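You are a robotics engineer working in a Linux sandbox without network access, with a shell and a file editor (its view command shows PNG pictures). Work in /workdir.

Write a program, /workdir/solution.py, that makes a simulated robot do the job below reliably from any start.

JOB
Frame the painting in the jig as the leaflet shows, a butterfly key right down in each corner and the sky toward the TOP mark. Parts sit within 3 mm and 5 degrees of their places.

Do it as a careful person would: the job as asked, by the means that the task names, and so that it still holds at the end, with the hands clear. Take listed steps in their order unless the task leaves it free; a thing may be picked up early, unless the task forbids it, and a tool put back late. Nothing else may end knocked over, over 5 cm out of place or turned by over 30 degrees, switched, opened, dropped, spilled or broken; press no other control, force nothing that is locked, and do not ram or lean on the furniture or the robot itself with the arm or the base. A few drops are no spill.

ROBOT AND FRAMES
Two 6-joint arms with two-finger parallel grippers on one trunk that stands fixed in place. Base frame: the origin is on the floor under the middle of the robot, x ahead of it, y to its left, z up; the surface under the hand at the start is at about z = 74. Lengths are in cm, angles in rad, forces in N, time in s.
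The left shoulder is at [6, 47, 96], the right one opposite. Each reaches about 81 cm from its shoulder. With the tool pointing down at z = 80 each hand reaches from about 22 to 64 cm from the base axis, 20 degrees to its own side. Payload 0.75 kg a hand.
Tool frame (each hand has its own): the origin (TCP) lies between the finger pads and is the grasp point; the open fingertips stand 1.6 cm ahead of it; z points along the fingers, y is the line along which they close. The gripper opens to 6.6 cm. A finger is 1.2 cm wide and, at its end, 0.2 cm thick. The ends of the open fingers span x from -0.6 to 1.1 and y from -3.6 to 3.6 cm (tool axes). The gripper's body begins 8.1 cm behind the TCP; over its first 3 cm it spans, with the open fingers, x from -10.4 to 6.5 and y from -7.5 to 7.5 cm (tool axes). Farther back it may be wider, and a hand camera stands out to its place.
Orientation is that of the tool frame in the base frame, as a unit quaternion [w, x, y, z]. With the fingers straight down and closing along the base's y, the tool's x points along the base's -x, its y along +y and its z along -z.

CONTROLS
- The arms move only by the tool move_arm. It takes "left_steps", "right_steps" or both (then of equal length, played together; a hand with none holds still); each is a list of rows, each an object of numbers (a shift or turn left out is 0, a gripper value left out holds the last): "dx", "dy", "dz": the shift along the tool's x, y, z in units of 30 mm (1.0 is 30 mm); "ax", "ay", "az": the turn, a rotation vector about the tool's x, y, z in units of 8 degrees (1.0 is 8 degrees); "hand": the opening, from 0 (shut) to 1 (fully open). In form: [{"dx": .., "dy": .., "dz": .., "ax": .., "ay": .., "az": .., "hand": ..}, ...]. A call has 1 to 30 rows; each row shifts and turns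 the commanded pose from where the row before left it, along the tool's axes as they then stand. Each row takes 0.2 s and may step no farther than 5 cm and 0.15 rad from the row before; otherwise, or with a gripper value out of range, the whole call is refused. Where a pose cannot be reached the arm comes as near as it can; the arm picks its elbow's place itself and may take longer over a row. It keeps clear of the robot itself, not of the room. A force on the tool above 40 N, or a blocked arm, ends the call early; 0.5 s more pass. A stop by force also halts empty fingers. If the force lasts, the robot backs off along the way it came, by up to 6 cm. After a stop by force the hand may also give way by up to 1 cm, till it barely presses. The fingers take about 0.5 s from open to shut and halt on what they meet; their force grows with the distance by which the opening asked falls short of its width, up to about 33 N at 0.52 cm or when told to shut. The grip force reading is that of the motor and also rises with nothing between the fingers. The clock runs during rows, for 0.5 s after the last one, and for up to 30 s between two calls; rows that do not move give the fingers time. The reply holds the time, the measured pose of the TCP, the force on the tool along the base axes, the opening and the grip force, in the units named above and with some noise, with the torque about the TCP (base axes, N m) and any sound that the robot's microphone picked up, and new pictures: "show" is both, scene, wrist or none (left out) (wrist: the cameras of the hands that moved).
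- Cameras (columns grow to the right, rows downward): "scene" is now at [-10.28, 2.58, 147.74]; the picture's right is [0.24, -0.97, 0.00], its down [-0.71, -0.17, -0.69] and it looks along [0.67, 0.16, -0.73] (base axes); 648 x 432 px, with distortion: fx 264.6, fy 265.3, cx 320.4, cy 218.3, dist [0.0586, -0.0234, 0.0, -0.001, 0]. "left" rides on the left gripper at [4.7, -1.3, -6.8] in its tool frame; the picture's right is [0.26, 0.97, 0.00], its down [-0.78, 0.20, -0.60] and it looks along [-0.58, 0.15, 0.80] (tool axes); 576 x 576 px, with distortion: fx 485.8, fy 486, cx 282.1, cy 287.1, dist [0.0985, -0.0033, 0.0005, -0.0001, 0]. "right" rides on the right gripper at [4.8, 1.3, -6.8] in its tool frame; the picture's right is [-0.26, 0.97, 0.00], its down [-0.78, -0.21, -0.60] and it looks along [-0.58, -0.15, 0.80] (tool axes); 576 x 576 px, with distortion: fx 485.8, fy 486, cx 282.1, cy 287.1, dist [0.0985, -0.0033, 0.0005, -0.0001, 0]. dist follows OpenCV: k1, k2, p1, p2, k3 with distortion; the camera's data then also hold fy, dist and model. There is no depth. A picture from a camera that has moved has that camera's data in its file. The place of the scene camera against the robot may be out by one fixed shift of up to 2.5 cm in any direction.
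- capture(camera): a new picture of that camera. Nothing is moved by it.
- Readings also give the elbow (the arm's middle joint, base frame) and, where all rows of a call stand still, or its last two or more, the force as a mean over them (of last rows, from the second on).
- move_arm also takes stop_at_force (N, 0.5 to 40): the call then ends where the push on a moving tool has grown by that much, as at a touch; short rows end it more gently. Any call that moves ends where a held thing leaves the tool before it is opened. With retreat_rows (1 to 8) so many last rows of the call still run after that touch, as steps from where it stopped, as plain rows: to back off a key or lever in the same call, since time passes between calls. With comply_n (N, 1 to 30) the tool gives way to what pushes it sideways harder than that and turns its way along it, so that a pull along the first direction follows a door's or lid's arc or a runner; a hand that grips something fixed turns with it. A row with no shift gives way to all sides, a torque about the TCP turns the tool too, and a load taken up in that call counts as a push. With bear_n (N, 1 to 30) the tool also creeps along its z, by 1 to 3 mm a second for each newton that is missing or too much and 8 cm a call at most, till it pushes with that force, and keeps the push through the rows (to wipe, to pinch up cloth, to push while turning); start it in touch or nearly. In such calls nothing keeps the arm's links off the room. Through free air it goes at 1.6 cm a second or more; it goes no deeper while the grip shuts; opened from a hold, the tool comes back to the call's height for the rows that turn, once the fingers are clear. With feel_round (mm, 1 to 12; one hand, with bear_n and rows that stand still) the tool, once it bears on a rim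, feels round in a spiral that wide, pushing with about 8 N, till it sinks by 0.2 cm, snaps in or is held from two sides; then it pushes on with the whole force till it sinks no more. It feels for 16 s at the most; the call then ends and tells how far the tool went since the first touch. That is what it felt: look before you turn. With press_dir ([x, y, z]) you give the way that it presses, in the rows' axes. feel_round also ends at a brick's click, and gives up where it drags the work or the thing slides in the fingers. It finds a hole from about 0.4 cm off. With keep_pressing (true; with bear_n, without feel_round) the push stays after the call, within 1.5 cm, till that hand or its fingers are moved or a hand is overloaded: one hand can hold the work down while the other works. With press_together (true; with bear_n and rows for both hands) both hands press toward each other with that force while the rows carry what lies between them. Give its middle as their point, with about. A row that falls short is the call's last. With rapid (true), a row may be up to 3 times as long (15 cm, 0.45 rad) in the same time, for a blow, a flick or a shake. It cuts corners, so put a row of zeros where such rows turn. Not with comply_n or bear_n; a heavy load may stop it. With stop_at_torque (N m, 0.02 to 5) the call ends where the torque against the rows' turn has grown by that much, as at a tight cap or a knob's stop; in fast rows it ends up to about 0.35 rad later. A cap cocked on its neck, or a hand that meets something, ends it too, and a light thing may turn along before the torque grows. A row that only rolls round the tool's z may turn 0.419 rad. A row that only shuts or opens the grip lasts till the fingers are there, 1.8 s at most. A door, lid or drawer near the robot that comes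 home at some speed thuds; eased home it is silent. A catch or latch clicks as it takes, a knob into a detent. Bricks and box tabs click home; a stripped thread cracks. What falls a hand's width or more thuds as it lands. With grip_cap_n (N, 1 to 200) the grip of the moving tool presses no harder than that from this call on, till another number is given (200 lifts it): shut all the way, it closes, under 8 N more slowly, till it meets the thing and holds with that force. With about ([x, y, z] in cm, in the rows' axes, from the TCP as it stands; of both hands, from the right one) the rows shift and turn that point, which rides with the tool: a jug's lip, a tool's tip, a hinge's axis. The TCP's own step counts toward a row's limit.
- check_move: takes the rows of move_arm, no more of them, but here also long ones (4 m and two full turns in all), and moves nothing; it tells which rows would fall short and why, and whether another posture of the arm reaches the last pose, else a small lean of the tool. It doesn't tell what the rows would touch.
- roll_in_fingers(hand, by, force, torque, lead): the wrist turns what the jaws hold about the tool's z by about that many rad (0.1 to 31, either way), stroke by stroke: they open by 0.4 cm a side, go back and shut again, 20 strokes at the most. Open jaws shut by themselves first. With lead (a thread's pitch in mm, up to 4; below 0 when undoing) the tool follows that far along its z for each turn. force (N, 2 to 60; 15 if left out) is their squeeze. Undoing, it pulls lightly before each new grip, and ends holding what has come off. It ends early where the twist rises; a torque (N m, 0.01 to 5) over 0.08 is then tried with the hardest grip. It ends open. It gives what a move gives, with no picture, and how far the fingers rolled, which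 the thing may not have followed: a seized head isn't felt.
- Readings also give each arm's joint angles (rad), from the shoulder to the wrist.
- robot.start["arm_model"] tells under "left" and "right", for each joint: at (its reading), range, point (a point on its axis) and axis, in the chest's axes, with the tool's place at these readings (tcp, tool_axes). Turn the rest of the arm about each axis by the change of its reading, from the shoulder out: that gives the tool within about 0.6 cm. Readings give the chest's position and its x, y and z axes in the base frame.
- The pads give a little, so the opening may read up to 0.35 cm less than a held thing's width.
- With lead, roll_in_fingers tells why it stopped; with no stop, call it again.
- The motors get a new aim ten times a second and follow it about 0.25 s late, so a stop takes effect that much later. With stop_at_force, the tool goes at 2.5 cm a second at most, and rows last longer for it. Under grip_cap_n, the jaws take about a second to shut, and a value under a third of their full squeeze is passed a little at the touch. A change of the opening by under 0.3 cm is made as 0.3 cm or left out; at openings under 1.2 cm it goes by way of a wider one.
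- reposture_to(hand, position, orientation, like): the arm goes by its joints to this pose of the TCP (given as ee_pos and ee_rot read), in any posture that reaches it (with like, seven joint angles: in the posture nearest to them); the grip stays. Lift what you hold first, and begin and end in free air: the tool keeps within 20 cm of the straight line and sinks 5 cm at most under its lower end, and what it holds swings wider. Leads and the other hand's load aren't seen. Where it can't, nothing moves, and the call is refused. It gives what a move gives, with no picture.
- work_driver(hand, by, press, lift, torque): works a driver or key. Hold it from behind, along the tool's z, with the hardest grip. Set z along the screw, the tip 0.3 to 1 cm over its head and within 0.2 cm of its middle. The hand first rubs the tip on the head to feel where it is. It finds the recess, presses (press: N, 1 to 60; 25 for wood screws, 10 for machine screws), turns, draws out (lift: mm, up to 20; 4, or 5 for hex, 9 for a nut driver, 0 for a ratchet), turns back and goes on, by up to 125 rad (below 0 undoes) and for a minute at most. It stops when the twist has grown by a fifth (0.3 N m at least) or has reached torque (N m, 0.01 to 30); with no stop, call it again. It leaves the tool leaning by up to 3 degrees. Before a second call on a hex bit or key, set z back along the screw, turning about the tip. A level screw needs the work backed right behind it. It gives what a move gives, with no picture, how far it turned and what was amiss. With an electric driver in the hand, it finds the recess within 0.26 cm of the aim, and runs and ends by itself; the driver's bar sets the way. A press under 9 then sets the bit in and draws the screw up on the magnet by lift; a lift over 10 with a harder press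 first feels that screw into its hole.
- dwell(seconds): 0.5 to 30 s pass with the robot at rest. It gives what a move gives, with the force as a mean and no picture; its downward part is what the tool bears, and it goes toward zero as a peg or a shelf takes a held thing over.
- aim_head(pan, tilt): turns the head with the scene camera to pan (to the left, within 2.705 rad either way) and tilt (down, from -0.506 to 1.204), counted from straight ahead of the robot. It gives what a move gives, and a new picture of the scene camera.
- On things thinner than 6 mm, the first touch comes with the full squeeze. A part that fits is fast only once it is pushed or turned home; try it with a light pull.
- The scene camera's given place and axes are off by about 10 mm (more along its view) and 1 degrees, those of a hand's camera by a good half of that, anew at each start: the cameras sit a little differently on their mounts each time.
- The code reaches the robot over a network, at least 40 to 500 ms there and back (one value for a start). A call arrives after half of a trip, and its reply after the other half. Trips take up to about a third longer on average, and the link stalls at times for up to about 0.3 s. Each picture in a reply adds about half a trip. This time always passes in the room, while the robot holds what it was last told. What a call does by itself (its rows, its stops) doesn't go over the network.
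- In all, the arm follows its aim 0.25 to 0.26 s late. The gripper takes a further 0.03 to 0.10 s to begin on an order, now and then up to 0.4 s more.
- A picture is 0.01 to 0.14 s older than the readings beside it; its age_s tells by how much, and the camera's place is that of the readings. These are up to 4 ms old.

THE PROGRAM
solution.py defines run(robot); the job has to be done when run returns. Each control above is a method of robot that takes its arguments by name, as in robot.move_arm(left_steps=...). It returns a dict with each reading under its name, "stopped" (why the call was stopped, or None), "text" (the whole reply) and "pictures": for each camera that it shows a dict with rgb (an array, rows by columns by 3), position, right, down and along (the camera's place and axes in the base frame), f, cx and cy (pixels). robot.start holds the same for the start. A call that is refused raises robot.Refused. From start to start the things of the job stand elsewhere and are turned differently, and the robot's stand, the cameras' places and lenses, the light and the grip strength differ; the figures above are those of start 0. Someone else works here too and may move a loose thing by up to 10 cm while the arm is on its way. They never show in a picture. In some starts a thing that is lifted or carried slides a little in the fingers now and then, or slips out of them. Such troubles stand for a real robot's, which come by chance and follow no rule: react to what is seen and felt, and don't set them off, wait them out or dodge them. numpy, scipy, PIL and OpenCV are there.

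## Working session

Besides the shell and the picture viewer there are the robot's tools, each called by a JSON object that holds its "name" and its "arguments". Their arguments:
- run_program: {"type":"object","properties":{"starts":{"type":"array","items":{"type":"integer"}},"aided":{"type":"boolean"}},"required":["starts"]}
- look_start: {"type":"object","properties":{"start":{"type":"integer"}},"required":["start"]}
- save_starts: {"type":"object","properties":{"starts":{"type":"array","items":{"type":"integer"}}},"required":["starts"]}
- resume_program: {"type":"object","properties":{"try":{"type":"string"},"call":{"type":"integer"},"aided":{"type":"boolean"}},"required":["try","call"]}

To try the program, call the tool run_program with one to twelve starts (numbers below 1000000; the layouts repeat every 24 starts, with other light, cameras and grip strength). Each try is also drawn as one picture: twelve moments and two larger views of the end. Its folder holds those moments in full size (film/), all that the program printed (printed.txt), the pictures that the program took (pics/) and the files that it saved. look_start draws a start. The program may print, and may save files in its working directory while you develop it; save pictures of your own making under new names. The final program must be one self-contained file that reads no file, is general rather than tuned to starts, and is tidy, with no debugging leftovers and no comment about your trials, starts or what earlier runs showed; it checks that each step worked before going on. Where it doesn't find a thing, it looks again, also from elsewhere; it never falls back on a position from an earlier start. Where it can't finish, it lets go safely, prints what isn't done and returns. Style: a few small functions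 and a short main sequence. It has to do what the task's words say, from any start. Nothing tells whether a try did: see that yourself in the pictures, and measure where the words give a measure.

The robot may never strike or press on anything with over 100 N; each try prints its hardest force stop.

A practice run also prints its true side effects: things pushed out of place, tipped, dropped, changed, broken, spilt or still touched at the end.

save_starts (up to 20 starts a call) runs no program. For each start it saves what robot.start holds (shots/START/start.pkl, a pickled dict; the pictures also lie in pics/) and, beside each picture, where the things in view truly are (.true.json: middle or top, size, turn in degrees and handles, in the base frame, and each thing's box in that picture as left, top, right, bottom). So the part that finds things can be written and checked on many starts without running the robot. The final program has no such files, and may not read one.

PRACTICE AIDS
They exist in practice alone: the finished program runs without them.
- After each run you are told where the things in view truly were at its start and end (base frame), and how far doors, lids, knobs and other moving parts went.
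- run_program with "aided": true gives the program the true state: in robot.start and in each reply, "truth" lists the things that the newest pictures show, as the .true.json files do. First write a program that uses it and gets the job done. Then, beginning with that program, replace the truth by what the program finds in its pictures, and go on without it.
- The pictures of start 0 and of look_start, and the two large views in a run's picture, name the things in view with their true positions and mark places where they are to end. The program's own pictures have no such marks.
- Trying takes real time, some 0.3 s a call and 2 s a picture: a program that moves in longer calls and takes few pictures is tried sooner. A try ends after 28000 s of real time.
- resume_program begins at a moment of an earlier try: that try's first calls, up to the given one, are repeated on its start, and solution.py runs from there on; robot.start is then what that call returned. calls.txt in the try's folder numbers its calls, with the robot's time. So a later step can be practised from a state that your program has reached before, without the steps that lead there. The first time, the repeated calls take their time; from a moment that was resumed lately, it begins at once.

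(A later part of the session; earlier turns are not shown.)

```bash
cd /workdir && cat src/g_*.py src/h_*.py
```

```text
# ---------------------------------------------------------------- maps of the bench

CELL = 0.25
CORNER = np.array([0.0, -70.0])
GRID = np.stack(np.meshgrid(np.arange(0, 100, CELL), np.arange(-70, 70, CELL)), -1)
WORKTOP = (20, 86, -54, 56)


def disc(radius):
    return cv2.getStructuringElement(cv2.MORPH_ELLIPSE, (2 * int(round(radius)) + 1,) * 2)


def over_grid(picture, mask, z):
    """A mask of pixels, read at each point of the grid at some height."""
    pixels = picture.project(np.dstack([GRID, np.full(GRID.shape[:2], z)]))
    return cv2.remap(mask.astype(np.uint8), pixels.astype(np.float32), None, cv2.INTER_NEAREST)


def large_patches(mask, least):
    _, labels, stats, _ = cv2.connectedComponentsWithStats(mask.astype(np.uint8), connectivity=4)
    return np.isin(labels, 1 + np.flatnonzero(stats[1:, 4] > least))


def bare_table(picture):
    """Mask of the pixels of the scene picture that show the table, with the shaded gaps between slats."""
    colours = against_table(picture)
    grey = cv2.morphologyEx((likeness(colours, "table") > 0.62).astype(np.uint8), cv2.MORPH_OPEN, disc(1))
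    timber = ((colours[..., 0] - colours[..., 2] > 0.35) & (colours[..., 0] > 0)).astype(np.uint8)
    return large_patches(grey | cv2.morphologyEx(timber, cv2.MORPH_BLACKHAT, disc(5)), 1000)


def table_extent(picture):
    bare = over_grid(picture, bare_table(picture), TABLE) * (GRID[..., 0] > 22)
    box = cv2.minAreaRect(cv2.findNonZero(large_patches(bare, 0.03 * bare.sum()).astype(np.uint8)))
    return cv2.fillConvexPoly(np.zeros_like(bare), cv2.boxPoints(box).round().astype(np.int32), 1) > 0


def obstacle_heights(picture, extent, known):
    """Heights of whatever else stands on the table.

    A thing is taken to reach as high as the picture shows no table behind the line up from its foot.
    """
    other = (~bare_table(picture) & ~picture.silhouette(known, 4)).astype(np.uint8)
    other = large_patches(cv2.morphologyEx(other, cv2.MORPH_OPEN, disc(2)), 170)
    standing = cv2.erode(extent.astype(np.uint8), disc(2 / CELL))
    heights = np.zeros(extent.shape, np.float32)
    for z in np.arange(0, 28, 0.7):
        standing &= over_grid(picture, other, TABLE + z)
        heights += 0.7 * standing
    heights = cv2.morphologyEx(heights, cv2.MORPH_OPEN, disc(2))
    heights[GRID[..., 0] < 22] = 4
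    heights[norm(np.abs(GRID) - [6, 47], axis=-1) < 13] = 22
    return TABLE + cv2.dilate(heights, disc(1 / CELL))


def lookup(table, points):
    u, v = np.moveaxis(np.nan_to_num((points[..., :2] - CORNER) / CELL).round().astype(int), -1, 0)
    return table[np.clip(v, 0, table.shape[0] - 1), np.clip(u, 0, table.shape[1] - 1)]


def raised(heights, bodies, margin):
    """A height map with some bodies added, each grown sideways by the margin."""
    layer = np.zeros_like(heights)
    solids = [carry(body.pose, solid) for body in bodies for solid in body.shape.solids]
    for solid in sorted(solids, key=lambda s: s[:, 2].max()):
        corners = ((solid[:, :2] - CORNER) / CELL * 16).round().astype(np.int32)
        cv2.fillConvexPoly(layer, cv2.convexHull(corners), solid[:, 2].max(), shift=4)
    return np.maximum(heights, cv2.dilate(layer, disc(margin / CELL)))


# ---------------------------------------------------------------- the job and what is known of it

SEEN, GLIMPSED = 0.35, 1.5  # how far off a loose part may be when a hand camera, or only the head, has seen it

# Where a part goes, in the jig's frame; its offsets from there at the last look and when it is let go;
# the rails that it rests on.
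Place = namedtuple("Place", "name kind pose way rails")


def rail_place(name, quarter):
    along_blocks, between_mitres = [(0, -0.02, 1.05), (0, -0.07, 0)], [(0, -0.36, 2.0), (0, 0.03, 0)]
    return Place(name, RAILS, turn(2, quarter * np.pi / 2) @ shift(y=-HALF),
                 along_blocks if quarter % 2 else between_mitres, ())


def key_place(name, angle, *rails):
    pose = turn(2, angle * DEG) @ planar(HALF * np.sqrt(2) - SOCKET_FROM_TIP, 0, SOCKET_FLOOR, np.pi / 2)
    return Place(name, KEYS, pose, [(0, 0, 1.37), (0, 0, 0.5)], rails)


TOP, BOTTOM, LEFT, RIGHT = FRAME = (rail_place("top rail", 1), rail_place("bottom rail", 3),
                                    rail_place("left rail", 2), rail_place("right rail", 0))
PLACES = [*FRAME,
          key_place("top right key", -45, TOP, RIGHT), key_place("top left key", 45, TOP, LEFT),
          key_place("bottom right key", -135, BOTTOM, RIGHT), key_place("bottom left key", 135, BOTTOM, LEFT),
          Place("barn panel", BARNS, shift(0, 3, LEDGE_TOP), [(0, 0, 1.2), (0, 0, 0.1)], FRAME),
          Place("spruce panel", SPRUCES, shift(0, -3, LEDGE_TOP), [(0, -0.03, 1.2), (0, 0.02, 0.65)], FRAME)]


class Part:
    """A rail, key or panel. `doubt` is how far off its pose may be."""

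    def __init__(self, kind, pose, doubt):
        self.kind, self.shape, self.pose, self.doubt = kind, kind.shape, pose, doubt

    def play(self, doubt, rise=0.0):
        """Twists by which it may lie elsewhere on its floor, or be lifted off it."""
        return wobble(self.pose, [doubt, doubt, rise], np.array([rise, rise, doubt]) * 0.6 / max(self.shape.radius, 2.5))


class Bench:
    """The arms, the jig, the parts and what else stands about."""

    def __init__(self, robot):
        self.robot = robot
        self.arms = [Arm(robot, "left"), Arm(robot, "right")]
        self.jig, self.extent, self.head_fix = None, None, np.eye(4)
        self.obstacles = np.full(GRID.shape[:2], TABLE + 16, np.float32)
        self.loose, self.fitted, self.lost_at = [], {}, np.zeros(2)

    def fixed(self):
        return [self.jig, *self.fitted.values()] if self.jig else []

    def bodies(self, without=None):
        return [body for body in self.fixed() + self.loose if body is not without]

    def missing(self, kind):
        """How many parts of a kind are not accounted for."""
        known = [*self.fitted.values(), *(part for part in self.loose if part.doubt <= SEEN)]
        return sum(place.kind is kind for place in PLACES) - sum(part.kind is kind for part in known)

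    def known(self, without=None):
        return [body for body in self.bodies(without) if getattr(body, "doubt", 0) <= SEEN]

    def on_jig(self, part):
        return part.pose[2, 3] > TABLE + 0.3 and overlaps(part, [self.jig], 0)

    def lose(self, part):
        """Keep of a part only the hint where it last was."""
        self.lost_at = part.pose[:2, 3]
        self.loose = [other for other in self.loose if other is not part]
        self.loose.append(Part(part.kind, flattened(part.pose, TABLE), GLIMPSED))

    def goal(self, place):
        """Where a part belongs, given how the jig and the rails under it lie."""
        frames = [self.fitted[rail.name].pose @ inv(rail.pose) for rail in place.rails] or [self.jig.pose]
        return flattened(np.mean(frames, axis=0) @ place.pose, self.jig.pose[2, 3] + place.pose[2, 3])

    def room(self, without=None):
        """Height maps with a tight, an easy and a wide margin round everything."""
        heights = raised(self.obstacles, self.bodies(without), 0)
        return [cv2.dilate(heights, disc(margin / CELL)) for margin in (0.25, 0.75, 2)]


def overlaps(part, bodies, share=0.1):
    """Whether more than a share of a part, seen from above, lies over one of some bodies."""
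    middle = part.shape.points.mean(0)
    inside = np.concatenate([middle + size * (part.shape.points[::3] - middle) for size in (0.3, 0.6, 0.8)])
    for body in bodies:
        points = carry(inv(body.pose) @ part.pose, inside)
        points[:, 2] = body.shape.solids[0][:, 2].mean()
        if (body.shape.gap(points) < 0).mean() > share:
            return True
    return False


def flattened(pose, z):
    return planar(pose[0, 3], pose[1, 3], z, yaw_of(pose))


def apart(a, b):
    return norm(a[:2, 3] - b[:2, 3])


# ---------------------------------------------------------------- looking with a hand

MATCH = 0.42  # least score of a true match


def matches(fit, least=MATCH):
    return fit.score > least and fit.count >= 20


def in_sight(picture, body, border=4):
    """The share of a body that lies within a picture."""
    return picture.shows(picture.project(carry(body.pose, body.shape.points)), border).mean()


def in_hand(arm):
    if arm.held:
        arm.held.pose = arm.tool() @ arm.grip
    return [arm.held] if arm.held else []


def check_grip(arm, picture):
    """Measure how the held part sits in the fingers: about as it was taken, unless it has slid."""
    tool, best = arm.tool(), None
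    job = picture, [Body(arm.held.shape, tool @ arm.taken)], fingers(tool, arm.gap)
    for play, rock in ((1, 1), (4, 2), (10, 7)):
        modes = wobble(tool @ shift(TIP[0], 0, 1.2), [0.1 * play, 0.06, 0.08 * play],
                       np.array([rock, 1.5 * play, rock]) * DEG)
        fit = align([job], modes)
        if matches(fit, best.score + 0.05 if best else MATCH):
            best, arm.grip = fit, inv(tool) @ fit.motion @ job[1][0].pose
            arm.taken = arm.grip if play > 1 else arm.taken
        if fit.score > 0.65:
            break


def check_hand(bench, arm, picture):
    """Measure where the hand is from the jig and what is in it, and then how the rails have shifted."""
    def fit_alone(body, modes):
        fit = align([(picture, [body], bench.bodies(body) + in_hand(arm))], modes)
        return fit if matches(fit) and fit.count > 60 else None

    fit = align([(picture, bench.fixed(), bench.loose + in_hand(arm))], arm.modes())
    picture.anchored = matches(fit, 0.36) and fit.count >= 40
    if not picture.anchored:
        return
    rails = [part for part in bench.fitted.values() if part.kind is RAILS and in_sight(picture, part) > 0.08]
    arm.learn(picture, fit, wobble(arm.tool(), 0.15, 0.5 * DEG) if rails else STILL)
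    for body, play in [(bench.jig, STILL)] * bool(rails) + [(rail, rail.play(0.12)) for rail in rails]:
        if fit := fit_alone(body, np.r_[arm.modes(), play]):
            arm.learn(picture, fit, play)
    for rail in rails:
        if fit := fit_alone(rail, rail.play(0.12)):
            rail.pose = fit.motion @ rail.pose


def stands_out(picture, body, others):
    """Whether a picture shows a body in a warmer colour than the table, and no timber round about it."""
    colours = against_table(picture)
    warmth, free = colours[..., 0] - colours[..., 2], picture.clear & ~picture.silhouette(others, 3)
    around = picture.silhouette([body], 12) & ~picture.silhouette([body], 5) & free
    return (np.median(warmth[picture.silhouette([body]) & picture.clear]) > 0.03
            and (warmth[around] > 0.14).sum() <= 0.25 * around.sum())


def check_in_jig(bench, picture, part, doubt, rise):
    """Measure how a part lies in the jig, where it need not lie flat."""
    fit = align([(picture, [part], bench.bodies(part))], part.play(doubt, rise))
    found = picture.anchored and matches(fit, 0.53 if part.kind is KEYS else MATCH)
    if found:
        part.pose = fit.motion @ part.pose
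    return found


def name_panel(picture, part):
    """Give a panel the motif and the way up that its colours show."""
    colours, mixes = against_table(picture), RANDOM.dirichlet(np.full(4, 0.5), 300)

    def agreement(kind, pose):
        total = 0
        for colour, weight, outline in kind.patches:
            pixels = picture.project(carry(pose, mixes @ level(outline, PANEL_HEIGHT)))
            u, v = pixels[picture.shows(pixels)].round().astype(int).T
            total += weight * likeness(colours[v, u], colour).sum()
        return total

    ways = itertools.product((BARNS, SPRUCES), (part.pose, part.pose @ turn(2, np.pi)))
    part.kind, part.pose = max(ways, key=lambda way: agreement(*way))


def is_new_part(bench, picture, part, found, fit):
    """Whether a first match is beyond doubt: it rests on enough edges, takes up free room, and has its colour."""
    return ((fit.score - 0.3) * np.sqrt(fit.count) > 2.3 and not overlaps(found, bench.known(part))
            and (part.kind is not KEYS or fit.score > 0.6 or stands_out(picture, found, bench.bodies(part))))


def check_part(bench, arm, picture, part, starts=(np.eye(4),)):
    """Measure where a loose part lies, trying it in some ways. The table tells the hand's height too."""
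    def attempt(start):
        guess = Part(part.kind, part.pose @ start, part.doubt)
        modes = np.r_[arm.modes(), guess.play(part.doubt)]
        return align([(picture, [guess], bench.bodies(part))], modes), guess

    if bench.on_jig(part):
        return check_in_jig(bench, picture, part, part.doubt, 0.1)
    fit, guess = max(map(attempt, starts), key=lambda pair: pair[0].score * (pair[0].count >= 45))
    found, new = Body(part.shape, fit.motion @ guess.pose), part.doubt > SEEN
    if fit.score < 0.52 or fit.count < 45 or new and not is_new_part(bench, picture, part, found, fit):
        return False
    seen = inv(picture.pose) @ found.pose
    arm.learn(picture, fit, guess.play(2 * part.doubt, 0.02))
    part.pose, part.doubt = flattened(picture.pose @ seen, TABLE), SEEN
    if new and part.shape is PANEL:
        name_panel(picture, part)
    return True


def observe(bench, arm):
    """Take a picture with a hand and learn from it how that hand and its load stand."""
    picture = arm.look()
    if arm.held:
        check_grip(arm, picture)
    picture.blank(fingers(arm.tool(), arm.gap))
    check_hand(bench, arm, picture)
    in_hand(arm)
    return picture
```

```bash
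cd /workdir && cat src/i_*.py src/j_*.py
```

```text
# ---------------------------------------------------------------- room for the hand

BODY = np.array([(x, y, -8.1) for x in (-2.5, 2.5) for y in (-7.5, -4, 0, 4, 7.5)]
                + [(x, y, z) for y in (-3, 0, 3) for x, z in (
                    (3.6, -4.85), (6.5, -6), (6.5, -8.5), (-6, -8.6), (-9.5, -9.6), (-10.4, -11.1))]
                + [(4.5 * np.cos(a), 4.5 * np.sin(a), z) for z in (-13, -17, -21) for a in np.arange(6) * np.pi / 3])
STAND = np.array([18.0, 85.5])  # the robot keeps its hands ahead of this x or above this z
SPARE = np.array([0.07, 0.04, 0.07, 0.07, 0.07, 0.07])  # kept free at the ends of each joint's range
LIFT = np.array([0, -1, 0, 0, 1, 0]) / 55  # joint turns that raise the tool by about 1 cm


def finger_points(gap):
    tip, root = FINGER.solids[0][:4], FINGER.solids[0][4:]
    blade = np.concatenate([tip + share * (root - tip) for share in (0, 0.1, 0.2, 0.35, 0.6, 1)])
    blade = np.r_[blade, [tip.mean(0)]] + [0, gap / 2, 0]
    return np.r_[blade, blade * [1, -1, 1]]


def carry_all(poses, points):
    return points @ poses[..., :3, :3].swapaxes(-1, -2) + poses[..., None, :3, 3]


def over(heights, tools, points):
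    """For each tool pose, the least height of some points of the tool over a map."""
    placed = carry_all(tools, points)
    return (placed[..., 2] - lookup(heights, placed)).min(-1)


def arm_over(heights, arm, q, tools):
    """The least height of the forearm over a map, or the hand's distance from the robot's stand if that is less."""
    joints = links(arm.sign, q)
    elbow, wrist = joints[2][..., :3, 3] + arm.error[SHOULDER], tools[..., :3, 3] - HAND * tools[..., :3, 2]
    line = wrist[..., None, :] + np.linspace(0, 1, 9)[:, None] * (elbow - wrist)[..., None, :]
    forearm = np.concatenate([line + side for side in ([3, 0, -4], [0, 3, -4], [0, -3, -4])], -2)
    hand = carry_all(joints[-1], np.r_[BODY, finger_points(OPEN)[::3]])
    return np.minimum((forearm[..., 2] - lookup(heights, forearm)).min(-1), (hand[..., ::2] - STAND).max(-1).min(-1))


def awkwardness(arm, room, tools, gap):
    """How hard each tool pose is to reach and how cramped it is; infinite where it cannot be had."""
    tight, easy, wide = room
    q = arm.rough_joints(tools)
    possible = within_limits(q, SPARE) & (q[..., 2] > 0.45) & (q[..., 4] > 0.35)
    q, tools, blades = q[possible], tools[possible], finger_points(gap)
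    body, roomy = (np.minimum(over(heights, tools, BODY), arm_over(heights, arm, q, tools)) for heights in (tight, wide))
    cost = (np.maximum(0.85 - q[:, 2], 0) * 7 + np.maximum(0.7 - q[:, 4], 0) * 5 + np.maximum(np.abs(q[:, 5]) - 2.8, 0) * 4
            + np.maximum(q[:, 1] - 1.14, 0) * 40 + np.clip(2 - roomy, 0, 2) + 5 * (roomy < 0.3)
            + 1.5 * (over(easy, tools, blades) < 0.05))
    costs = np.full(possible.shape, np.inf)
    costs[possible] = np.where((body > 0.8) & (over(tight, tools, blades) > 0.05), cost, np.inf)
    return costs


def park_pose(arm):
    return inverse(arm.sign, shift(26, 50 * arm.sign, 102) @ pointing(0, 0))


def travel(bench, arm, q, gap=None):
    """Go to joint readings, lifted as far as things on the way ask for, with the other arm parked."""
    for other in bench.arms:
        if other is not arm and np.abs(other.q - park_pose(other)).max() > 0.1:
            route(bench, other, park_pose(other))
    route(bench, arm, q, gap)


def route(bench, arm, q, gap=None):
    tight, _, wide = bench.room()
    points = np.r_[BODY, finger_points(arm.gap), finger_points(arm.gap if gap is None else gap)]
    if arm.held:
        points = np.r_[points, carry(arm.grip, arm.held.shape.points[::8])]

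    def risk(stops):
        if not within_limits(stops[1:3]).all():
            return np.inf
        path = np.concatenate([np.linspace(a, b, n) for a, b, n in zip(stops, stops[1:], (4, 40, 4))])
        tools = arm.rough_tools(path)
        near = np.minimum(over(wide, tools, points), arm_over(wide, arm, path, tools))
        return (np.clip(1.5 - near[4:-4], 0, 4).sum() + 10 * np.clip(-over(tight, tools, points), 0, 2).sum()
                + 0.03 * (norm(stops[1] - stops[0]) + norm(stops[3] - stops[2])) / norm(LIFT))

    lifts = (0, 2, 4, 7, 11, 16, 24)
    stops = min((np.array([arm.q, arm.q + up * LIFT, q + down * LIFT, q]) for up in lifts for down in lifts), key=risk)
    arm.follow([stops[i] for i in (1, 2, 3) if (stops[i] != stops[i - 1]).any()], 3.0 if arm.held else 4.2, gap)


def vantage(bench, point, distance, arms, unlike=None):
    """An arm and joint readings from which its camera has a good view of a point."""
    headings, tilts = (v.ravel() for v in np.meshgrid(np.arange(0, 360, 20) * DEG, np.array([-30, -20, -10, 0, 10]) * DEG))
    room, choices = bench.room(), []
    for arm in arms:
        tools = shift(*point) @ pointing(headings, tilts) @ shift(*-carry(arm.mount @ turn(0, 7 * DEG), [0, 0, distance]))
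        q = np.nan_to_num(arm.rough_joints(tools))
        costs = awkwardness(arm, room, tools, OPEN) + (tilts / DEG + 30) / 25 + 0.3 * np.abs(q - arm.q).sum(1)
        costs += 0.3 * np.clip(8 - over(cv2.dilate(room[2], disc(4 / CELL)), tools, np.r_[BODY, finger_points(OPEN)]), 0, 10)
        if unlike is not None:
            costs += 4 * np.maximum(1 - np.abs(q - unlike).max(1) / 1.3, 0)
        choices.append((costs.min(), arm, q[costs.argmin()]))
    cost, arm, q = min(choices, key=lambda choice: choice[0])
    if not np.isfinite(cost):
        raise Trouble("no hand gets a view of that spot")
    return arm, q


# ---------------------------------------------------------------- grips and routes

# The tool's pose in the part's frame, the width gripped, the opening on the way in, and what speaks against it.
Grip = namedtuple("Grip", "tool width opening cost")
SIGHT = np.array([-0.29, 0, 0.96])  # coming in along this axis of the tool, the camera keeps its target in view


TILTS = (-40, -35, -30, -24, -18, -10, 0, 10, 20, 28, 35)


def grips_across(middle, offsets, width, opening, cost=0.0, tilts=TILTS, roll=0):
    """Grips that close along the y axis of a pose, the lower corners of the fingertips level with it."""
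    grips = []
    for x, flip, tilt in itertools.product(offsets, (0, np.pi), tilts):
        lean = tilt * DEG
        tool = (middle @ shift(x) @ turn(0, roll * DEG) @ planar(0, 0, 0.5 * abs(np.sin(lean)), flip)
                @ shift(0.3 * np.tan(lean)) @ pointing(0, lean) @ shift(*-TIP))
        grips.append(Grip(tool, width, opening, cost + (tilt / 32) ** 2 + max(tilt + 10, 0) / 14 + abs(x) / 4))
    return grips


GRIPS = {RAILS.name: grips_across(shift(0, 1.5, 1.0), (-4.6, -1.4, 0, 1.4, 4.6), RAIL_FACE, 4.1)
         + grips_across(shift(0, 1.5, 0.78), (-1.4, 0, 1.4), 3.1, 4.6, 5, TILTS[1:9], 16)
         + grips_across(shift(0, 2.15, 0.95), (-1.4, 0, 1.4), 4.4, 5.9, 5, TILTS[1:9], -15),
         KEYS.name: grips_across(shift(z=0.85), (0,), 1.0, 2.4, 0, TILTS[4:8])
         + grips_across(shift(z=0.85), (0,), 1.0, 2.4, 2, TILTS[:4] + TILTS[8:])
         + grips_across(shift(z=0.6), (0,), 1.1, 2.4, 4, (-45, 40, 45))
         + grips_across(planar(0, 0, 0.85, np.pi / 2), (0,), 2.17, 3.3, 0.3)
         + grips_across(planar(0, 0, 0.6, np.pi / 2), (0,), 2.17, 3.3, 2, (-45, 40, 45)),
         BARNS.name: grips_across(shift(z=1.1), (-3, -1.5, 0, 1.5, 3), 5.85, OPEN),
         SPRUCES.name: grips_across(shift(z=1.48), (-1.5, 0, 1.5), 5.85, OPEN)}


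def backed_off(tools, rise):
    """Tool poses drawn back along the line of sight until they are higher by `rise`."""
    way = tools[..., :3, :3] @ SIGHT
    moved = tools.copy()
    moved[..., :3, 3] += way * rise / way[..., 2:]
    return moved


def picking_costs(arm, room, pose, grips):
    costs = np.zeros(len(grips))
    for opening in {grip.opening for grip in grips}:
        some = np.array([grip.opening == opening for grip in grips])
        tools = pose @ np.array([grip.tool for grip in grips])[some]
        lows = [tools, backed_off(tools, 1), backed_off(tools, 2), shift(z=3) @ tools]
        costs[some] = np.maximum(awkwardness(arm, room, np.array(lows), opening).max(0),
                                 awkwardness(arm, room, np.array([backed_off(tools, r) for r in (3.2, 6.5)]), OPEN).max(0))
    return costs


def putting_costs(arm, room, pose, way, grips):
    costs = np.zeros(len(grips))
    stops = np.array([pose @ shift(*offset) for offset in (np.add(way[0], (0, 0, 3.3)), *way)])
    for width in {grip.width for grip in grips}:
        some = np.array([grip.width == width for grip in grips])
        tools = stops[:, None] @ np.array([grip.tool for grip in grips])[some]
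        costs[some] = awkwardness(arm, room, tools, width + 0.6).max(0)
    return costs


def variants(place):
    """Ways to put a part down at its place, each with what speaks against it.

    A key goes in either way round. The top rail may lie askew, with one tip near its corner, to be pushed home.
    """
    ways = [(0, place)]
    if place.kind is KEYS:
        ways.append((0, place._replace(pose=place.pose @ turn(2, np.pi))))
    if place is TOP or place is BOTTOM:
        for end, angle in itertools.product((1, -1), (12, 17, 22, 27, 32)):
            askew = shift(end * (HALF - 0.3), 0.35) @ turn(2, -end * angle * DEG) @ shift(-end * HALF)
            ways.append((1.5 + angle / 12, place._replace(pose=place.pose @ askew, way=SET_DOWN)))
    return ways


def stopovers(bench, part, room):
    """Free spots on the table where a part can be put down and gripped anew, in random order."""
    spots = np.array([planar(x, y, TABLE, yaw * DEG) for x in np.arange(27, 66, 2.0)
                      for y in np.arange(-36, 37, 2.0) for yaw in range(0, 360, 15)])
    corners = np.concatenate(part.shape.solids)
    outline = np.r_[part.shape.points[::10], corners] * [1, 1, 0]
    off_table = cv2.dilate(np.where(bench.extent, 0, 99).astype(np.float32), disc(2 / CELL))
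    free = np.maximum(cv2.dilate(room[1], disc(0.75 / CELL)), off_table)
    spots = spots[over(free, spots, outline[::4]) > -0.1]
    spots = spots[over(free, spots, outline) > -0.1]
    return [Place("table", part.kind, pose, SET_DOWN, ()) for pose in inv(bench.jig.pose) @ RANDOM.permutation(spots)[:600]]


SET_DOWN = [(0, 0, 1.0), (0, 0, 0)]
DETOUR = 3.0  # what speaks against putting a part down on the way


def legs(bench, part, place, detours):
    """Possible next legs of a part's way, straight home or by way of the table, as (cost, part, arm, grip, place)."""
    grips, room = GRIPS[part.kind.name], bench.room(without=part)
    own = np.array([grip.cost for grip in grips])
    picks, puts = [own + picking_costs(arm, room, part.pose, grips) for arm in bench.arms], []
    for arm, pick_costs in zip(bench.arms, picks):
        ways = [(extra + putting_costs(arm, room, bench.goal(way), way.way, grips), way) for extra, way in variants(place)]
        puts.append(own + np.min([costs for costs, _ in ways], axis=0))
        for costs, way in ways:
            yield (pick_costs + costs).min(), part, arm, grips[(pick_costs + costs).argmin()], way
    for stop in stopovers(bench, part, room)[:detours * np.isfinite(np.min(picks))]:
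        pose = bench.goal(stop)
        second = min((costs + picking_costs(arm, room, pose, grips)).min() for arm, costs in zip(bench.arms, puts))
        for arm, pick_costs in zip(bench.arms, picks):
            first = pick_costs + putting_costs(arm, room, pose, stop.way, grips)
            yield first.min() + second + DETOUR, part, arm, grips[first.argmin()], stop


def plan(bench, parts, place):
    """The part, arm, grip and place of the best next leg, or None."""
    for detours, good_enough in ((0, 7), (250, np.inf)):
        cost, *leg = min((leg for part in parts for leg in legs(bench, part, place, detours)), key=lambda leg: leg[0])
        if cost < good_enough:
            return leg
    return None


def set_aside(bench, arm):
    """The nearest free spot on the table where an arm can put down what it holds."""
    room, grip = bench.room(), Grip(inv(arm.grip), arm.gap, OPEN, 0)
    stops = stopovers(bench, arm.held, room)[:600]
    return min(stops, key=lambda stop: putting_costs(arm, room, bench.goal(stop), stop.way, [grip])[0]
               + 0.05 * apart(bench.goal(stop), arm.tool()))


# ---------------------------------------------------------------- searching

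KINDS = (BARNS, SPRUCES, RAILS, KEYS)
LIKELY = {BARNS.name: 0.45, SPRUCES.name: 0.42, RAILS.name: 0.55, KEYS.name: 0.45}  # least score of a hint
TURNS = {RAILS.name: (np.eye(4), shift(y=3.8) @ turn(2, np.pi)), KEYS.name: turn(2, np.arange(6) * 30 * DEG)}


def round_about(point, reach):
    return point[0] - reach, point[0] + reach, point[1] - reach, point[1] + reach


def quartered(count):
    """The jig given some quarter turns about the middle of its plate."""
    return shift(0.9) @ turn(2, count * np.pi / 2) @ shift(-0.9)


def find_jig(picture, area, extent):
    """The jig's pose as a picture shows it, or None."""
    guess = spot(picture, JIGS, area, extent, floor=TABLE + PLATE, most=1)[0][1]
    tries = []
    for pose in (guess @ quartered(count) for count in range(4)):
        modes = np.r_[wobble(pose, [0.8, 0.8, 0], [0, 0, 3 * DEG]), wobble(picture.pose, 1.0, 1.2 * DEG)]
        fit = align([(picture, [Body(JIG, pose)], [])], modes)
        tries.append((fit.score + 0.04 * pose[0, 0], fit, pose))
    _, fit, pose = max(tries, key=lambda t: t[0])
    return fit.motion @ pose if matches(fit, 0.3) else None


def head_picture(bench):
    for arm in bench.arms:
        route(bench, arm, park_pose(arm))
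    picture = Picture(bench.robot.aim_head(pan=0.0, tilt=0.85)["pictures"]["scene"])
    picture.pose = bench.head_fix @ picture.pose
    return picture


def survey(bench, picture):
    """Note from the head's picture where parts seem to lie and what else stands about."""
    bench.loose = [part for part in bench.loose if part.doubt <= SEEN]
    bench.extent = area = table_extent(picture)
    for kind in KINDS:
        if kind is KEYS:
            bench.obstacles = obstacle_heights(picture, bench.extent, bench.bodies())
            area = area & (bench.obstacles < TABLE + 0.5)
        for _ in range(bench.missing(kind) + 2 * (kind is KEYS and bench.missing(kind) > 0)):
            score, pose = spot(picture, kind, WORKTOP, area, bench.bodies(), most=1)[0]
            if score > LIKELY[kind.name]:
                bench.loose.append(Part(kind, pose, GLIMPSED))


def meet_jig(bench, arm):
    """Let an arm learn from two or more views of the jig where it stands toward it."""
    views, last = 0, None
    for _ in range(6):
        last = vantage(bench, bench.jig.pose[:3, 3], 36 - 8 * (views > 0), [arm], last)[1]
        travel(bench, arm, last, OPEN)
        picture = arm.look()
        picture.blank(fingers(arm.tool(), arm.gap))
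        if not views:
            seen = find_jig(picture, round_about(bench.jig.pose[:2, 3], 12), bench.extent | True)
            if seen is None:
                continue
            count = round(wrap(yaw_of(seen) - yaw_of(bench.jig.pose)) / (np.pi / 2))
            bench.jig = Body(JIG, bench.jig.pose @ quartered(count))
            arm.learn(picture, align_from(picture, bench.jig, seen))
        check_hand(bench, arm, picture)
        views += picture.anchored
        if views == 2:
            return
    raise Trouble(f"the {arm.side} hand does not make out the jig")


def align_from(picture, body, seen):
    """The fit of a body that is known to show at about some other pose."""
    fit = align([(picture, [Body(body.shape, seen)], [])], wobble(seen, 0.2, 0.5 * DEG))
    return fit._replace(motion=fit.motion @ seen @ inv(body.pose), weight=fit.weight / 100)


def get_bearings(bench):
    for arm in bench.arms:
        arm.regain()
        arm.find_mount()
    for _ in range(3):
        picture = head_picture(bench)
        seen = find_jig(picture, WORKTOP, table_extent(picture))
        if seen is not None:
            break
    else:
        raise Trouble("the jig is not to be seen")
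    bench.jig = Body(JIG, flattened(seen, TABLE + PLATE))
    bench.head_fix = bench.jig.pose @ inv(seen)
    picture.pose = bench.head_fix @ picture.pose
    survey(bench, picture)
    for arm in bench.arms:
        meet_jig(bench, arm)


def inspect(bench, point, distance=25):
    """Look at a spot with a hand, and note afresh all parts that lie in full view."""
    try:
        arm, q = vantage(bench, (*point[:2], TABLE), distance, bench.arms)
    except Trouble:
        return
    travel(bench, arm, q, OPEN)
    picture = observe(bench, arm)

    def in_view(part):
        return in_sight(picture, part, 12) > 0.8

    bench.loose = [part for part in bench.loose if not in_view(part)
                   or part.doubt <= SEEN and check_part(bench, arm, picture, part)]
    for kind in KINDS:
        known = bench.known()
        for score, pose in spot(picture, kind, round_about(point, 0.7 * distance), bench.extent, known, most=4):
            part = Part(kind, pose, 1.0)
            if score > 0.8 * LIKELY[kind.name] and in_view(part) and not overlaps(part, known, 0.4):
                hints = [b for b in bench.loose if b.doubt > SEEN and (overlaps(part, [b]) or overlaps(b, [part]))]
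                bench.loose = [b for b in bench.loose if b not in hints]
                found = check_part(bench, arm, picture, part, TURNS.get(kind.name, [np.eye(4)]))
                bench.loose += [part] if found else hints
                known += [part] * found


def searches(bench, kind):
    """The loose parts of a kind as they turn up: by the hints at hand, by a new survey, by looking everywhere."""
    sweep = sorted(itertools.product((35, 51, 67), range(-36, 37, 18)), key=lambda p: norm(p - bench.lost_at))
    for search in ["hints", "survey", *sweep]:
        if search == "survey":
            survey(bench, head_picture(bench))
        elif search != "hints":
            inspect(bench, search, 30)
        for hint in [part for part in bench.loose if part.kind is kind and part.doubt > SEEN]:
            if hint in bench.loose and bench.missing(kind) > 0:
                bench.loose.remove(hint)
                inspect(bench, carry(hint.pose, hint.shape.points.mean(0)), 20 if kind is KEYS else 27)
        if seen := [part for part in bench.loose if part.kind is kind and part.doubt <= SEEN]:
            yield [part for part in seen if bench.on_jig(part)] or seen


def next_leg(bench, place):
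    for parts in searches(bench, place.kind):
        if leg := plan(bench, parts, place):
            return leg
    raise Trouble(f"no {place.kind.name} is to be had")
```

```bash
cd /workdir && cat src/k_*.py src/z_*.py; cat dev/x_debug.py
```

```text
# ---------------------------------------------------------------- picking and putting

def rise(arm, height=3.0):
    arm.slide(shift(z=height) @ arm.tool())


def feel_floor(arm, floor):
    """Lower the open fingertips onto what a part stands on, which tells how high the hand is."""
    tips, start = finger_points(arm.gap), arm.tool()
    heights = carry(start, tips)[:, 2]
    lowest = tips[heights < heights.min() + 0.1].mean(0)
    arm.slide(shift(z=floor - 0.9 - heights.min()) @ start, 0.4)
    arm.learn_height(lowest, floor - 0.04)
    arm.slide(start)


def pick(bench, arm, part, grip):
    """Take a part, looking twice on the way down, and lift it."""
    way = (part.pose @ grip.tool)[:3, :3] @ SIGHT
    glide = Glide(arm, lambda: part.pose @ grip.tool, way)
    clear = part.shape.points[:, 2].max() + 0.4 - carry(grip.tool, finger_points(0))[:, 2].min()
    far, near, hover = np.array([6.5, 3.2, clear]) / -way[2]
    travel(bench, arm, arm.joints(glide.pose(far)), OPEN)
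    for stop, gap in ((near, OPEN), (hover, grip.opening)):
        picture, before = observe(bench, arm), part.pose
        if not check_part(bench, arm, picture, part):
            bench.lose(part)
            raise Trouble(f"the {part.kind.name} is not where it was")
        if apart(before, part.pose) > 2 or abs(wrap(yaw_of(before) - yaw_of(part.pose))) > 15 * DEG:
            raise Trouble(f"the {part.kind.name} has moved")
        glide.to(stop, gap)
    if part.kind is KEYS:
        feel_floor(arm, part.pose[2, 3])
        glide.to(hover)
        check_part(bench, arm, observe(bench, arm), part)
    for attempt in range(5):
        if glide.miss(hover)[0] < 0.12 + 0.02 * attempt:
            break
        glide.to(hover)
    glide.on(hover)
    arm.fingers_to(0)
    if part.kind is KEYS:  # a finger may have tipped it, so let it settle between the two
        arm.fingers_to(arm.gap + 0.6)
        arm.fingers_to(0)
    if not -0.45 < arm.gap - grip.width < 0.35:
        arm.fingers_to(grip.opening)
        rise(arm)
        raise Trouble(f"the grip on the {part.kind.name} failed")
    bench.loose.remove(part)
    arm.held = part
    arm.grip = arm.taken = inv(arm.tool()) @ part.pose
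    rise(arm)


def line_up(bench, arm, glide, hover, slack):
    """Bring the held part to the start of its last stretch, until a picture shows it right there."""
    corners = np.concatenate(arm.held.shape.solids)
    for attempt in range(12):
        glide.to(hover)
        if glide.miss(hover, carry(arm.grip, corners))[0] < 1.5 * slack + 0.01 * attempt:
            observe(bench, arm)
        beside, above = glide.miss(hover, carry(arm.grip, corners))
        if beside < slack + 0.01 * attempt and -0.15 < above < 0.3:
            return
    raise Trouble(f"the {arm.held.kind.name} cannot be lined up")


def put(bench, arm, place):
    """Bring the held part in along its way, watching both it and its place, and let go once it is down."""
    first, last = np.array(place.way)
    observe(bench, arm)
    glide = Glide(arm, lambda: bench.goal(place) @ shift(*last) @ inv(arm.grip),
                  bench.goal(place)[:3, :3] @ (last - first))
    hover, tight = norm(last - first), place.kind is KEYS and place.way is not SET_DOWN
    slack = 0.5 if place.way is SET_DOWN else 0.08 if place.kind is KEYS else 0.13
    travel(bench, arm, arm.joints(glide.pose(hover + 3.3)))
    observe(bench, arm)
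    glide.to(hover + 1.2)
    observe(bench, arm)
    for attempt in range(6):
        line_up(bench, arm, glide, hover, slack)
        glide.on(hover, 0.15 * (last[2] == 0), 15 * tight)
        if tight and attempt % 2 and glide.miss(0)[1] > 0.25:
            arm.feel_down()
        if glide.miss(0)[1] < 0.25:
            return let_go(bench, arm)
    raise Trouble(f"the {place.kind.name} does not go in")


def let_go(bench, arm):
    """Open the fingers a little and draw them up."""
    part, = in_hand(arm)
    arm.fingers_to(min(arm.gap + 1.1, OPEN))
    arm.held = None
    if not bench.on_jig(part):
        part.pose = flattened(part.pose, TABLE)
    bench.loose.append(part)
    rise(arm)


# ---------------------------------------------------------------- pushing and pressing

def prods(steepness):
    """Orientations of the shut fingers, with the tip at the origin, and what speaks against each."""
    heading, lean, roll = (v.ravel() * DEG for v in np.meshgrid(
        np.arange(0, 360, 15), (0, 8, 16, 24, 30, 36, 42), np.arange(0, 360, 90)))
    tools = pointing(heading, lean) @ turn(2, roll)
    view = np.arccos(-(tools[:, :3, :3] @ [-0.6, 0, 0.8])[:, 2])
    tools = tools @ shift(*-TIP)
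    tools[:, 2, 3] -= over(np.zeros((1, 1)), tools, finger_points(0))
    return tools, steepness * (lean / (30 * DEG)) ** 2 + view / (40 * DEG)


def best_prod(bench, part, spots, tools, costs):
    """The arm and orientation that suit best to bring the fingertips to all of some spots."""
    room, choices = bench.room(without=part), []
    poses = np.array([shift(*point) @ tools for point in spots])
    for arm in bench.arms:
        total = costs + awkwardness(arm, room, poses, 0).max(0)
        total += 0.15 * np.nan_to_num(np.abs(arm.rough_joints(poses[0]) - arm.q).sum(1))
        choices.append((total.min(), arm, tools[total.argmin()]))
    cost, arm, tool = min(choices, key=lambda choice: choice[0])
    if not np.isfinite(cost):
        raise Trouble(f"no hand can get at the {part.kind.name} to push it")
    return arm, tool


def press(bench, part, top, force):
    """Press a point of a part straight down with the shut fingertips. Tells the arm and how low they got."""
    arm, tool = best_prod(bench, part, [top + (0, 0, 4), top + (0, 0, 0.1)], *prods(2))
    corners = carry(tool, finger_points(0))
    lowest = corners[corners[:, 2] < 0.08].mean(0)
    glide = Glide(arm, lambda: shift(*top - lowest) @ tool, np.array([0, 0, -1.0]))
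    travel(bench, arm, arm.joints(glide.pose(4)), 0)
    observe(bench, arm)
    glide.to(1.8)
    for attempt in range(5):
        glide.to(0.5)
        if glide.miss(0.5)[0] < 0.15 + 0.02 * attempt:
            break
    glide.on(0.5, 0.2)
    height = arm.bear(carry(inv(tool), lowest), force)
    rise(arm)
    return arm, height


def push_rail(bench, rail, place):
    """Slide a rail toward its place with the shut fingertips: on its inner face, or endwise on a mitre."""
    goal = bench.goal(place)
    tips = carry(inv(goal) @ rail.pose, [(-HALF, 0, 0), (HALF, 0, 0)])
    if tips[:, 1].max() > 0.15:
        end = 1 if tips[1, 1] > tips[0, 1] else -1
        face, normal = np.array([1.3 * end, RAIL_FACE, 1.0]), np.array([0, 1, 0])
    else:
        end = np.sign(tips[:, 0].sum())
        face, normal = np.array([6.65 * end, 2.4, 1.0]), np.array([end, 1, 0]) / np.sqrt(2)
    pivot = np.array([-end * HALF, 0, 0])

    def stages():
        """The rail's poses as it swings home about the tip that is nearer to its place."""
        swing = np.r_[carry(goal, pivot) - carry(rail.pose, pivot), 0, 0, wrap(yaw_of(goal) - yaw_of(rail.pose))]
        return [screw(swing * share, carry(rail.pose, pivot)) @ rail.pose for share in np.linspace(0, 1, 5)]

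    def touching(pose, tool, clear=0.0):
        blade, outward = carry(tool, finger_points(0)), pose[:3, :3] @ normal
        low = blade[blade[:, 2] < 0.7]
        contact = low[(low @ outward).argmin()] * [1, 1, 0]
        return shift(*carry(pose, face) - contact + clear * outward) @ tool

    tools, costs = prods(0.5)
    spots = [carry(stages()[0], face + normal) + (0, 0, 3), *(carry(pose, face + 0.3 * normal) for pose in stages()[::2])]
    arm, tool = best_prod(bench, rail, spots, tools, costs + 3 * np.abs(tools[:, 2, 0]))
    travel(bench, arm, arm.joints(shift(z=3) @ touching(rail.pose, tool, 0.5)), 0)
    observe(bench, arm)
    arm.slide(touching(rail.pose, tool, 0.5))
    for pose in stages()[1:]:
        arm.slide(touching(pose, tool), 0.4)
    if normal[0] == 0:
        arm.slide(touching(goal, tool, -0.2), 0.4)
    arm.slide(touching(goal, tool, 0.3))
    rise(arm)
    return arm


def locate(bench, arm, part, doubt, rise):
    """Measure how a part lies in the jig: from where the hand is, else from farther off."""
    for distance in (None, 16, 24):
        if distance:
            arm, q = vantage(bench, carry(part.pose, part.shape.points.mean(0)), distance, bench.arms, arm.q)
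            travel(bench, arm, q, OPEN)
        elif arm.gap < OPEN - 0.3:
            arm.fingers_to(OPEN)
        if check_in_jig(bench, observe(bench, arm), part, doubt, rise):
            return
    bench.lose(part)
    raise Trouble(f"the {part.kind.name} is not where it was put")


def misfit(bench, part, place):
    """How far a part's worst corner is beside its place, and how far above it."""
    corners = np.concatenate(part.shape.solids)
    off = carry(part.pose, corners) - carry(bench.goal(place), corners)
    return norm(off[:, :2], axis=1).max(), off[:, 2].max()


def seat_key(bench, arm, key, place):
    """Press a key until the fingertips feel its top as low as it can be, and see that it is there."""
    for force in (18, 26, 33):
        top = carry(bench.goal(place), (0, 0, KEY_HEIGHT))
        arm, height = press(bench, key, top + (0, 0, 0.2), force)
        key.pose = shift(z=max(height - top[2], 0)) @ bench.goal(place)
        if -0.3 < height - top[2] < 0.17:
            break
    locate(bench, arm, key, 0.08, 0.04)
    return -0.35 < height - top[2] < 0.2 and misfit(bench, key, place)[0] < 0.3


def seat_flat(bench, arm, part, place):
    """Push or press a rail or a panel until it is seen to lie flat in its place."""
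    pressed, doubt = 0, 0.2
    for _ in range(6):
        locate(bench, arm, part, doubt, 0.3)
        beside, above = misfit(bench, part, place)
        if above < (0.3 if part.kind is RAILS else 0.17):
            part.pose = flattened(part.pose, bench.goal(place)[2, 3])
            if beside < 0.24 or place.name not in (TOP.name, BOTTOM.name):
                return beside < 0.26
            arm, doubt = push_rail(bench, part, place), 0.5
            part.pose = bench.goal(place)
        elif beside < 0.45 and pressed < 2:
            pressed += 1
            top = np.array([0, 1.5 * (part.kind is RAILS), part.shape.points[:, 2].max()])
            arm, _ = press(bench, part, carry(part.pose, top), 8 + 6 * pressed)
        else:
            break
    return False


# ---------------------------------------------------------------- the job

def recover(bench):
    """After trouble, leave both hands empty and clear of things."""
    for arm in bench.arms:
        if arm.held:
            arm.fingers_to(0)
        if arm.held and arm.gap < 0.5:
            bench.lose(*in_hand(arm))
            arm.held = None
        if arm.tool()[2, 3] < TABLE + 6.5:
            rise(arm)
        if arm.held:
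            put(bench, arm, set_aside(bench, arm))


def bring(bench, place):
    """Put a part down at its place, by way of the table if need be. Tells the arm and the part."""
    for key in bench.loose:
        if key.kind is place.kind is KEYS and np.all(np.less(misfit(bench, key, place), (0.4, 0.75))):
            return bench.arms[0], key
    for _ in range(4):
        part, arm, grip, way = next_leg(bench, place)
        pick(bench, arm, part, grip)
        put(bench, arm, way)
        if way.name == place.name:
            return arm, part
    raise Trouble(f"the {place.kind.name} cannot be handed on")


def fill(bench, place):
    """Get a part to one place and see that it sits right, trying anew after any trouble."""
    for attempt in range(10):
        try:
            if attempt:
                recover(bench)
            arm, part = bring(bench, place)
            if not (seat_key if part.kind is KEYS else seat_flat)(bench, arm, part, place):
                raise Trouble("it does not sit right")
            bench.loose.remove(part)
            bench.fitted[place.name] = part
            return
        except Trouble as trouble:
            print(f"{place.name}: {trouble}")
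    raise Trouble(f"the {place.name} could not be fitted")


def run(robot):
    bench = Bench(robot)
    try:
        get_bearings(bench)
        for place in PLACES:
            fill(bench, place)
    except Trouble as trouble:
        print("Stopped:", trouble)
    for arm in bench.arms:
        route(bench, arm, park_pose(arm))
# ---- debugging hooks (never part of the final program)
import pickle, time, traceback, sys, os
np.set_printoptions(precision=2, suppress=True, linewidth=200)
_LOG = open('log.txt', 'w'); _N = {'call': 0, 'pic': 0, 'depth': 0}; _ST = {}; _FITS = []; _PICS = []
def dbg(*a):
    print('  ' * _N['depth'] + '[%d]' % _N['call'], *a, file=_LOG, flush=True)
def _pl(P): return '(%.2f %.2f %.2f y%.1f t%.1f)' % (*P[:3, 3], yaw_of(P) / DEG, np.arccos(np.clip(abs(P[2, 2]), 0, 1)) / DEG)
class _Robot:
    def __init__(s, r): s._r = r; s.start = r.start; s.Refused = r.Refused
    def __getattr__(s, n):
        f = getattr(s._r, n)
        def g(**k):
            _N['call'] += 1; r = f(**k); _ST['reply'] = r if 'clock' in r else _ST.get('reply', {})
            if r.get('stopped') or 'short by' in r['text']: dbg('STOP', r.get('stopped'), [l for l in r['text'].split('\n') if not l.startswith(('left_', 'right_', 'chest', 'head', 'clock'))], _ST.get('q'))
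            elif 'sound' in r['text'] or 'heard' in r['text']: dbg('SOUND', [l for l in r['text'].split('\n') if 'sound' in l or 'heard' in l])
            if r.get('pictures'): _N['pic'] = _N['call']; _PICS.append(_N['call']); _ST['truth'] = r.get('truth')
            return r
        return g
_QUIET = []
def _wrap(name, before=None, after=None, owner=None):
    f = getattr(owner, name) if owner else globals()[name]
    def g(*a, **k):
        if before: dbg(name, before(*a, **k))
        _N['depth'] += 1
        try: r = f(*a, **k)
        except Trouble as e: dbg('TROUBLE', e); raise
        finally: _N['depth'] -= 1
        if after:
            t = after(r, *a, **k)
            if t is not None: dbg('=' + name, t)
        return r
    setattr(owner, name, g) if owner else globals().__setitem__(name, g)
def _shape_name(s): return {id(RAIL): 'R', id(KEY): 'K', id(PANEL): 'P', id(JIG): 'J', id(FINGER): 'F'}[id(s)]
def _after_align(fit, jobs, modes):
    pic, bodies, screens = jobs[0]; c = bodies[0].pose
    d = between(c, fit.motion @ c)
    _FITS.append((_N['pic'], pic.pose.copy(), _ST.get('gap'), [(_shape_name(b.shape), b.pose.copy()) for b in bodies],
                  [(_shape_name(b.shape), b.pose.copy()) for b in screens], modes, tuple(fit), np.packbits(pic.clear)))
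    return '%s pic%d s%.2f n%d d%s r%s' % (''.join(_shape_name(b.shape) for b in bodies), _N['pic'], fit.score, fit.count, d[:3], (d[3:] / DEG).round(1))
_wrap('align', None, _after_align)
_wrap('spot', None, lambda r, pic, kind, *a, **k: kind.name + ' ' + ' '.join('%.2f@%.0f,%.0f,%.0f' % (s, *P[:2, 3], yaw_of(P) / DEG) for s, P in r))
_wrap('bear', lambda arm, p, f: '%s %s' % (f, carry(arm.tool(), p)), lambda r, arm, p, f: '%.2f %s' % (r, carry(arm.tool(), p)), Arm); _wrap('learn_height', lambda arm, p, h: '%.2f' % (carry(arm.tool(), p)[2] - h), lambda r, arm, p, h: '%.2f F%s' % (carry(arm.tool(), p)[2] - h, _ST['reply'].get(arm.side + '_contact_force')), Arm); _wrap('feel_down', lambda arm: '', None, Arm)
def _gl(g, short):
    t, P = g.arm.tool(), g.pose(short)
    return '%s %.1f off %s %s F%s' % (g.arm.side[0], short, carry(t, TIP) - carry(P, TIP), (between(P, t)[3:] / DEG).round(1), np.round(_ST['reply'].get(g.arm.side + '_contact_force', 0)))
_wrap('to', None, lambda r, g, short, *a: _gl(g, short), Glide); _wrap('on', lambda g, short, *a: _gl(g, short), lambda r, g, short, *a: _gl(g, 0), Glide)
_wrap('fingers_to', None, lambda r, arm, g: '%.2f -> %.2f' % (g, arm.gap), Arm)
_wrap('route', None, lambda r, b, arm, q, *a: '%s q%s miss %s' % (arm.side[0], q, (1000 * (q - arm.q)).round()))
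_wrap('inspect', lambda b, p, *a: np.array(p), lambda r, b, *a: ' '.join('%s%s%s' % (p.kind.name[0], '?' * (p.doubt > SEEN), p.pose[:2, 3].round(1)) for p in b.loose))
_wrap('survey', None, lambda r, b, *a: _pl(b.jig.pose) + ' '.join('%s%s%s' % (p.kind.name[0], '?' * (p.doubt > SEEN), p.pose[:2, 3].round(1)) for p in b.loose))
_wrap('meet_jig', lambda b, arm: arm.side, lambda r, b, arm: '%s %s' % (arm.error[ZERO] / DEG, arm.error[SHOULDER]))
_wrap('pick', lambda b, arm, part, g: '%s %s %s tilt %.0f x %.1f w %.1f' % (arm.side, part.kind.name, _pl(part.pose), -np.arcsin(g.tool[2, 0]) / DEG, carry(g.tool, TIP)[0], g.width))
_wrap('put', lambda b, arm, pl: '%s %s' % (pl.name, _pl(b.goal(pl))))
_wrap('let_go', lambda b, arm: _pl(in_hand(arm)[0].pose))
_wrap('press', lambda b, p, s, f: '%s %s' % (f, s)); _wrap('push_rail', lambda b, p, pl: _pl(p.pose))
def _tr(p): return [(t['centre'], t['yaw'], t['tilt']) for t in (_ST.get('truth') or []) if norm(np.array(t['centre']) - carry(p.pose, p.shape.points.mean(0))) < 5 and t['name'][-3:] == p.kind.name[-3:]]
_wrap('misfit', None, lambda r, b, p, pl: '%s off %s %s' % (np.array(r), _pl(inv(b.goal(pl)) @ p.pose), _tr(p)))
def _so(r, picture, body, others):
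    colours = against_table(picture); w = colours[..., 0] - colours[..., 2]
    inside = picture.silhouette([body]) & picture.clear; around = picture.silhouette([body], 12) & ~picture.silhouette([body], 5) & picture.clear & ~picture.silhouette(others, 3)
    return '%s in %.2f (%.2f) out %.2f' % (r, (w[inside] > .14).mean(), np.median(w[inside]), (w[around] > .14).mean())
_wrap('stands_out', None, _so)
def _lu(r, bench, arm, *a):
    tr = [(t['centre'], t['yaw'], t['tilt']) for t in (_ST.get('truth') or []) if norm(np.array(t['centre']) - carry(arm.tool(), TIP)) < 6 and t['name'][-3:] == arm.held.kind.name[-3:]]
    return '%s truth %s' % (_pl(in_hand(arm)[0].pose), tr)
_wrap('line_up', None, _lu)
_wrap('check_part', None, lambda r, b, arm, pic, p, *a: '%s %s' % (r, _pl(p.pose)))
def _dump(bench, tag):
    arms = [{k: v for k, v in vars(a).items() if k not in ('robot', 'held')} for a in bench.arms]
    part = lambda p: (p.kind.name, {k: v for k, v in vars(p).items() if k not in ('kind', 'shape')})
    st = dict(arms=arms, jig=bench.jig.pose, extent=np.packbits(bench.extent), obstacles=np.round((bench.obstacles - TABLE) * 5).astype(np.uint8),
              head_fix=bench.head_fix, loose=[part(p) for p in bench.loose], fitted={k: part(p) for k, p in bench.fitted.items()}, call=_N['call'], tag=tag)
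    import zlib; open('state_%d.pkz' % _N['call'], 'wb').write(zlib.compress(pickle.dumps(st)))
def _restore(bench, st):
    def part(name, d):
        p = Part({k.name: k for k in KINDS}[name], d['pose'], d['doubt']); vars(p).update(d); return p
    for a, d in zip(bench.arms, st['arms']): vars(a).update(d)
    bench.jig = Body(JIG, st['jig']); bench.extent = np.unpackbits(st['extent']).reshape(GRID.shape[:2]) > 0
    bench.obstacles = (st['obstacles'] / 5 + TABLE).astype(np.float32); bench.head_fix = st['head_fix']
    bench.loose = [part(*p) for p in st['loose']]; bench.fitted = {k: part(*p) for k, p in st['fitted'].items()}
    _N['call'] += st['call']
_fill = fill
def fill(bench, place):
    if place.name in bench.fitted: return
    if STOP_BEFORE and place.name.startswith(STOP_BEFORE): _dump(bench, place.name); dbg('#### STOP before', place.name); raise Trouble('debug stop')
    _dump(bench, place.name); dbg('#### fill', place.name, 't=%.0f real=%.0f' % (_ST.get('reply', {}).get('clock', 0), time.time() - _ST['t0']))
    _fill(bench, place)
_Bench, _bearings, _run = Bench, get_bearings, run
def get_bearings(bench):
    if RESUME is None: return _bearings(bench)
    import base64, zlib; _restore(bench, pickle.loads(zlib.decompress(base64.b64decode(RESUME))))
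def run(robot):
    _ST['t0'] = time.time(); r = _Robot(robot)
    try: _run(r)
    except Exception: traceback.print_exc(file=sys.stdout); traceback.print_exc(file=_LOG)
    dbg('#### end t=%.0f real=%.0f' % (_ST.get('reply', {}).get('clock', 0), time.time() - _ST['t0']))
    import zlib; open('fits.pkz', 'wb').write(zlib.compress(pickle.dumps((_FITS, _PICS))))
```

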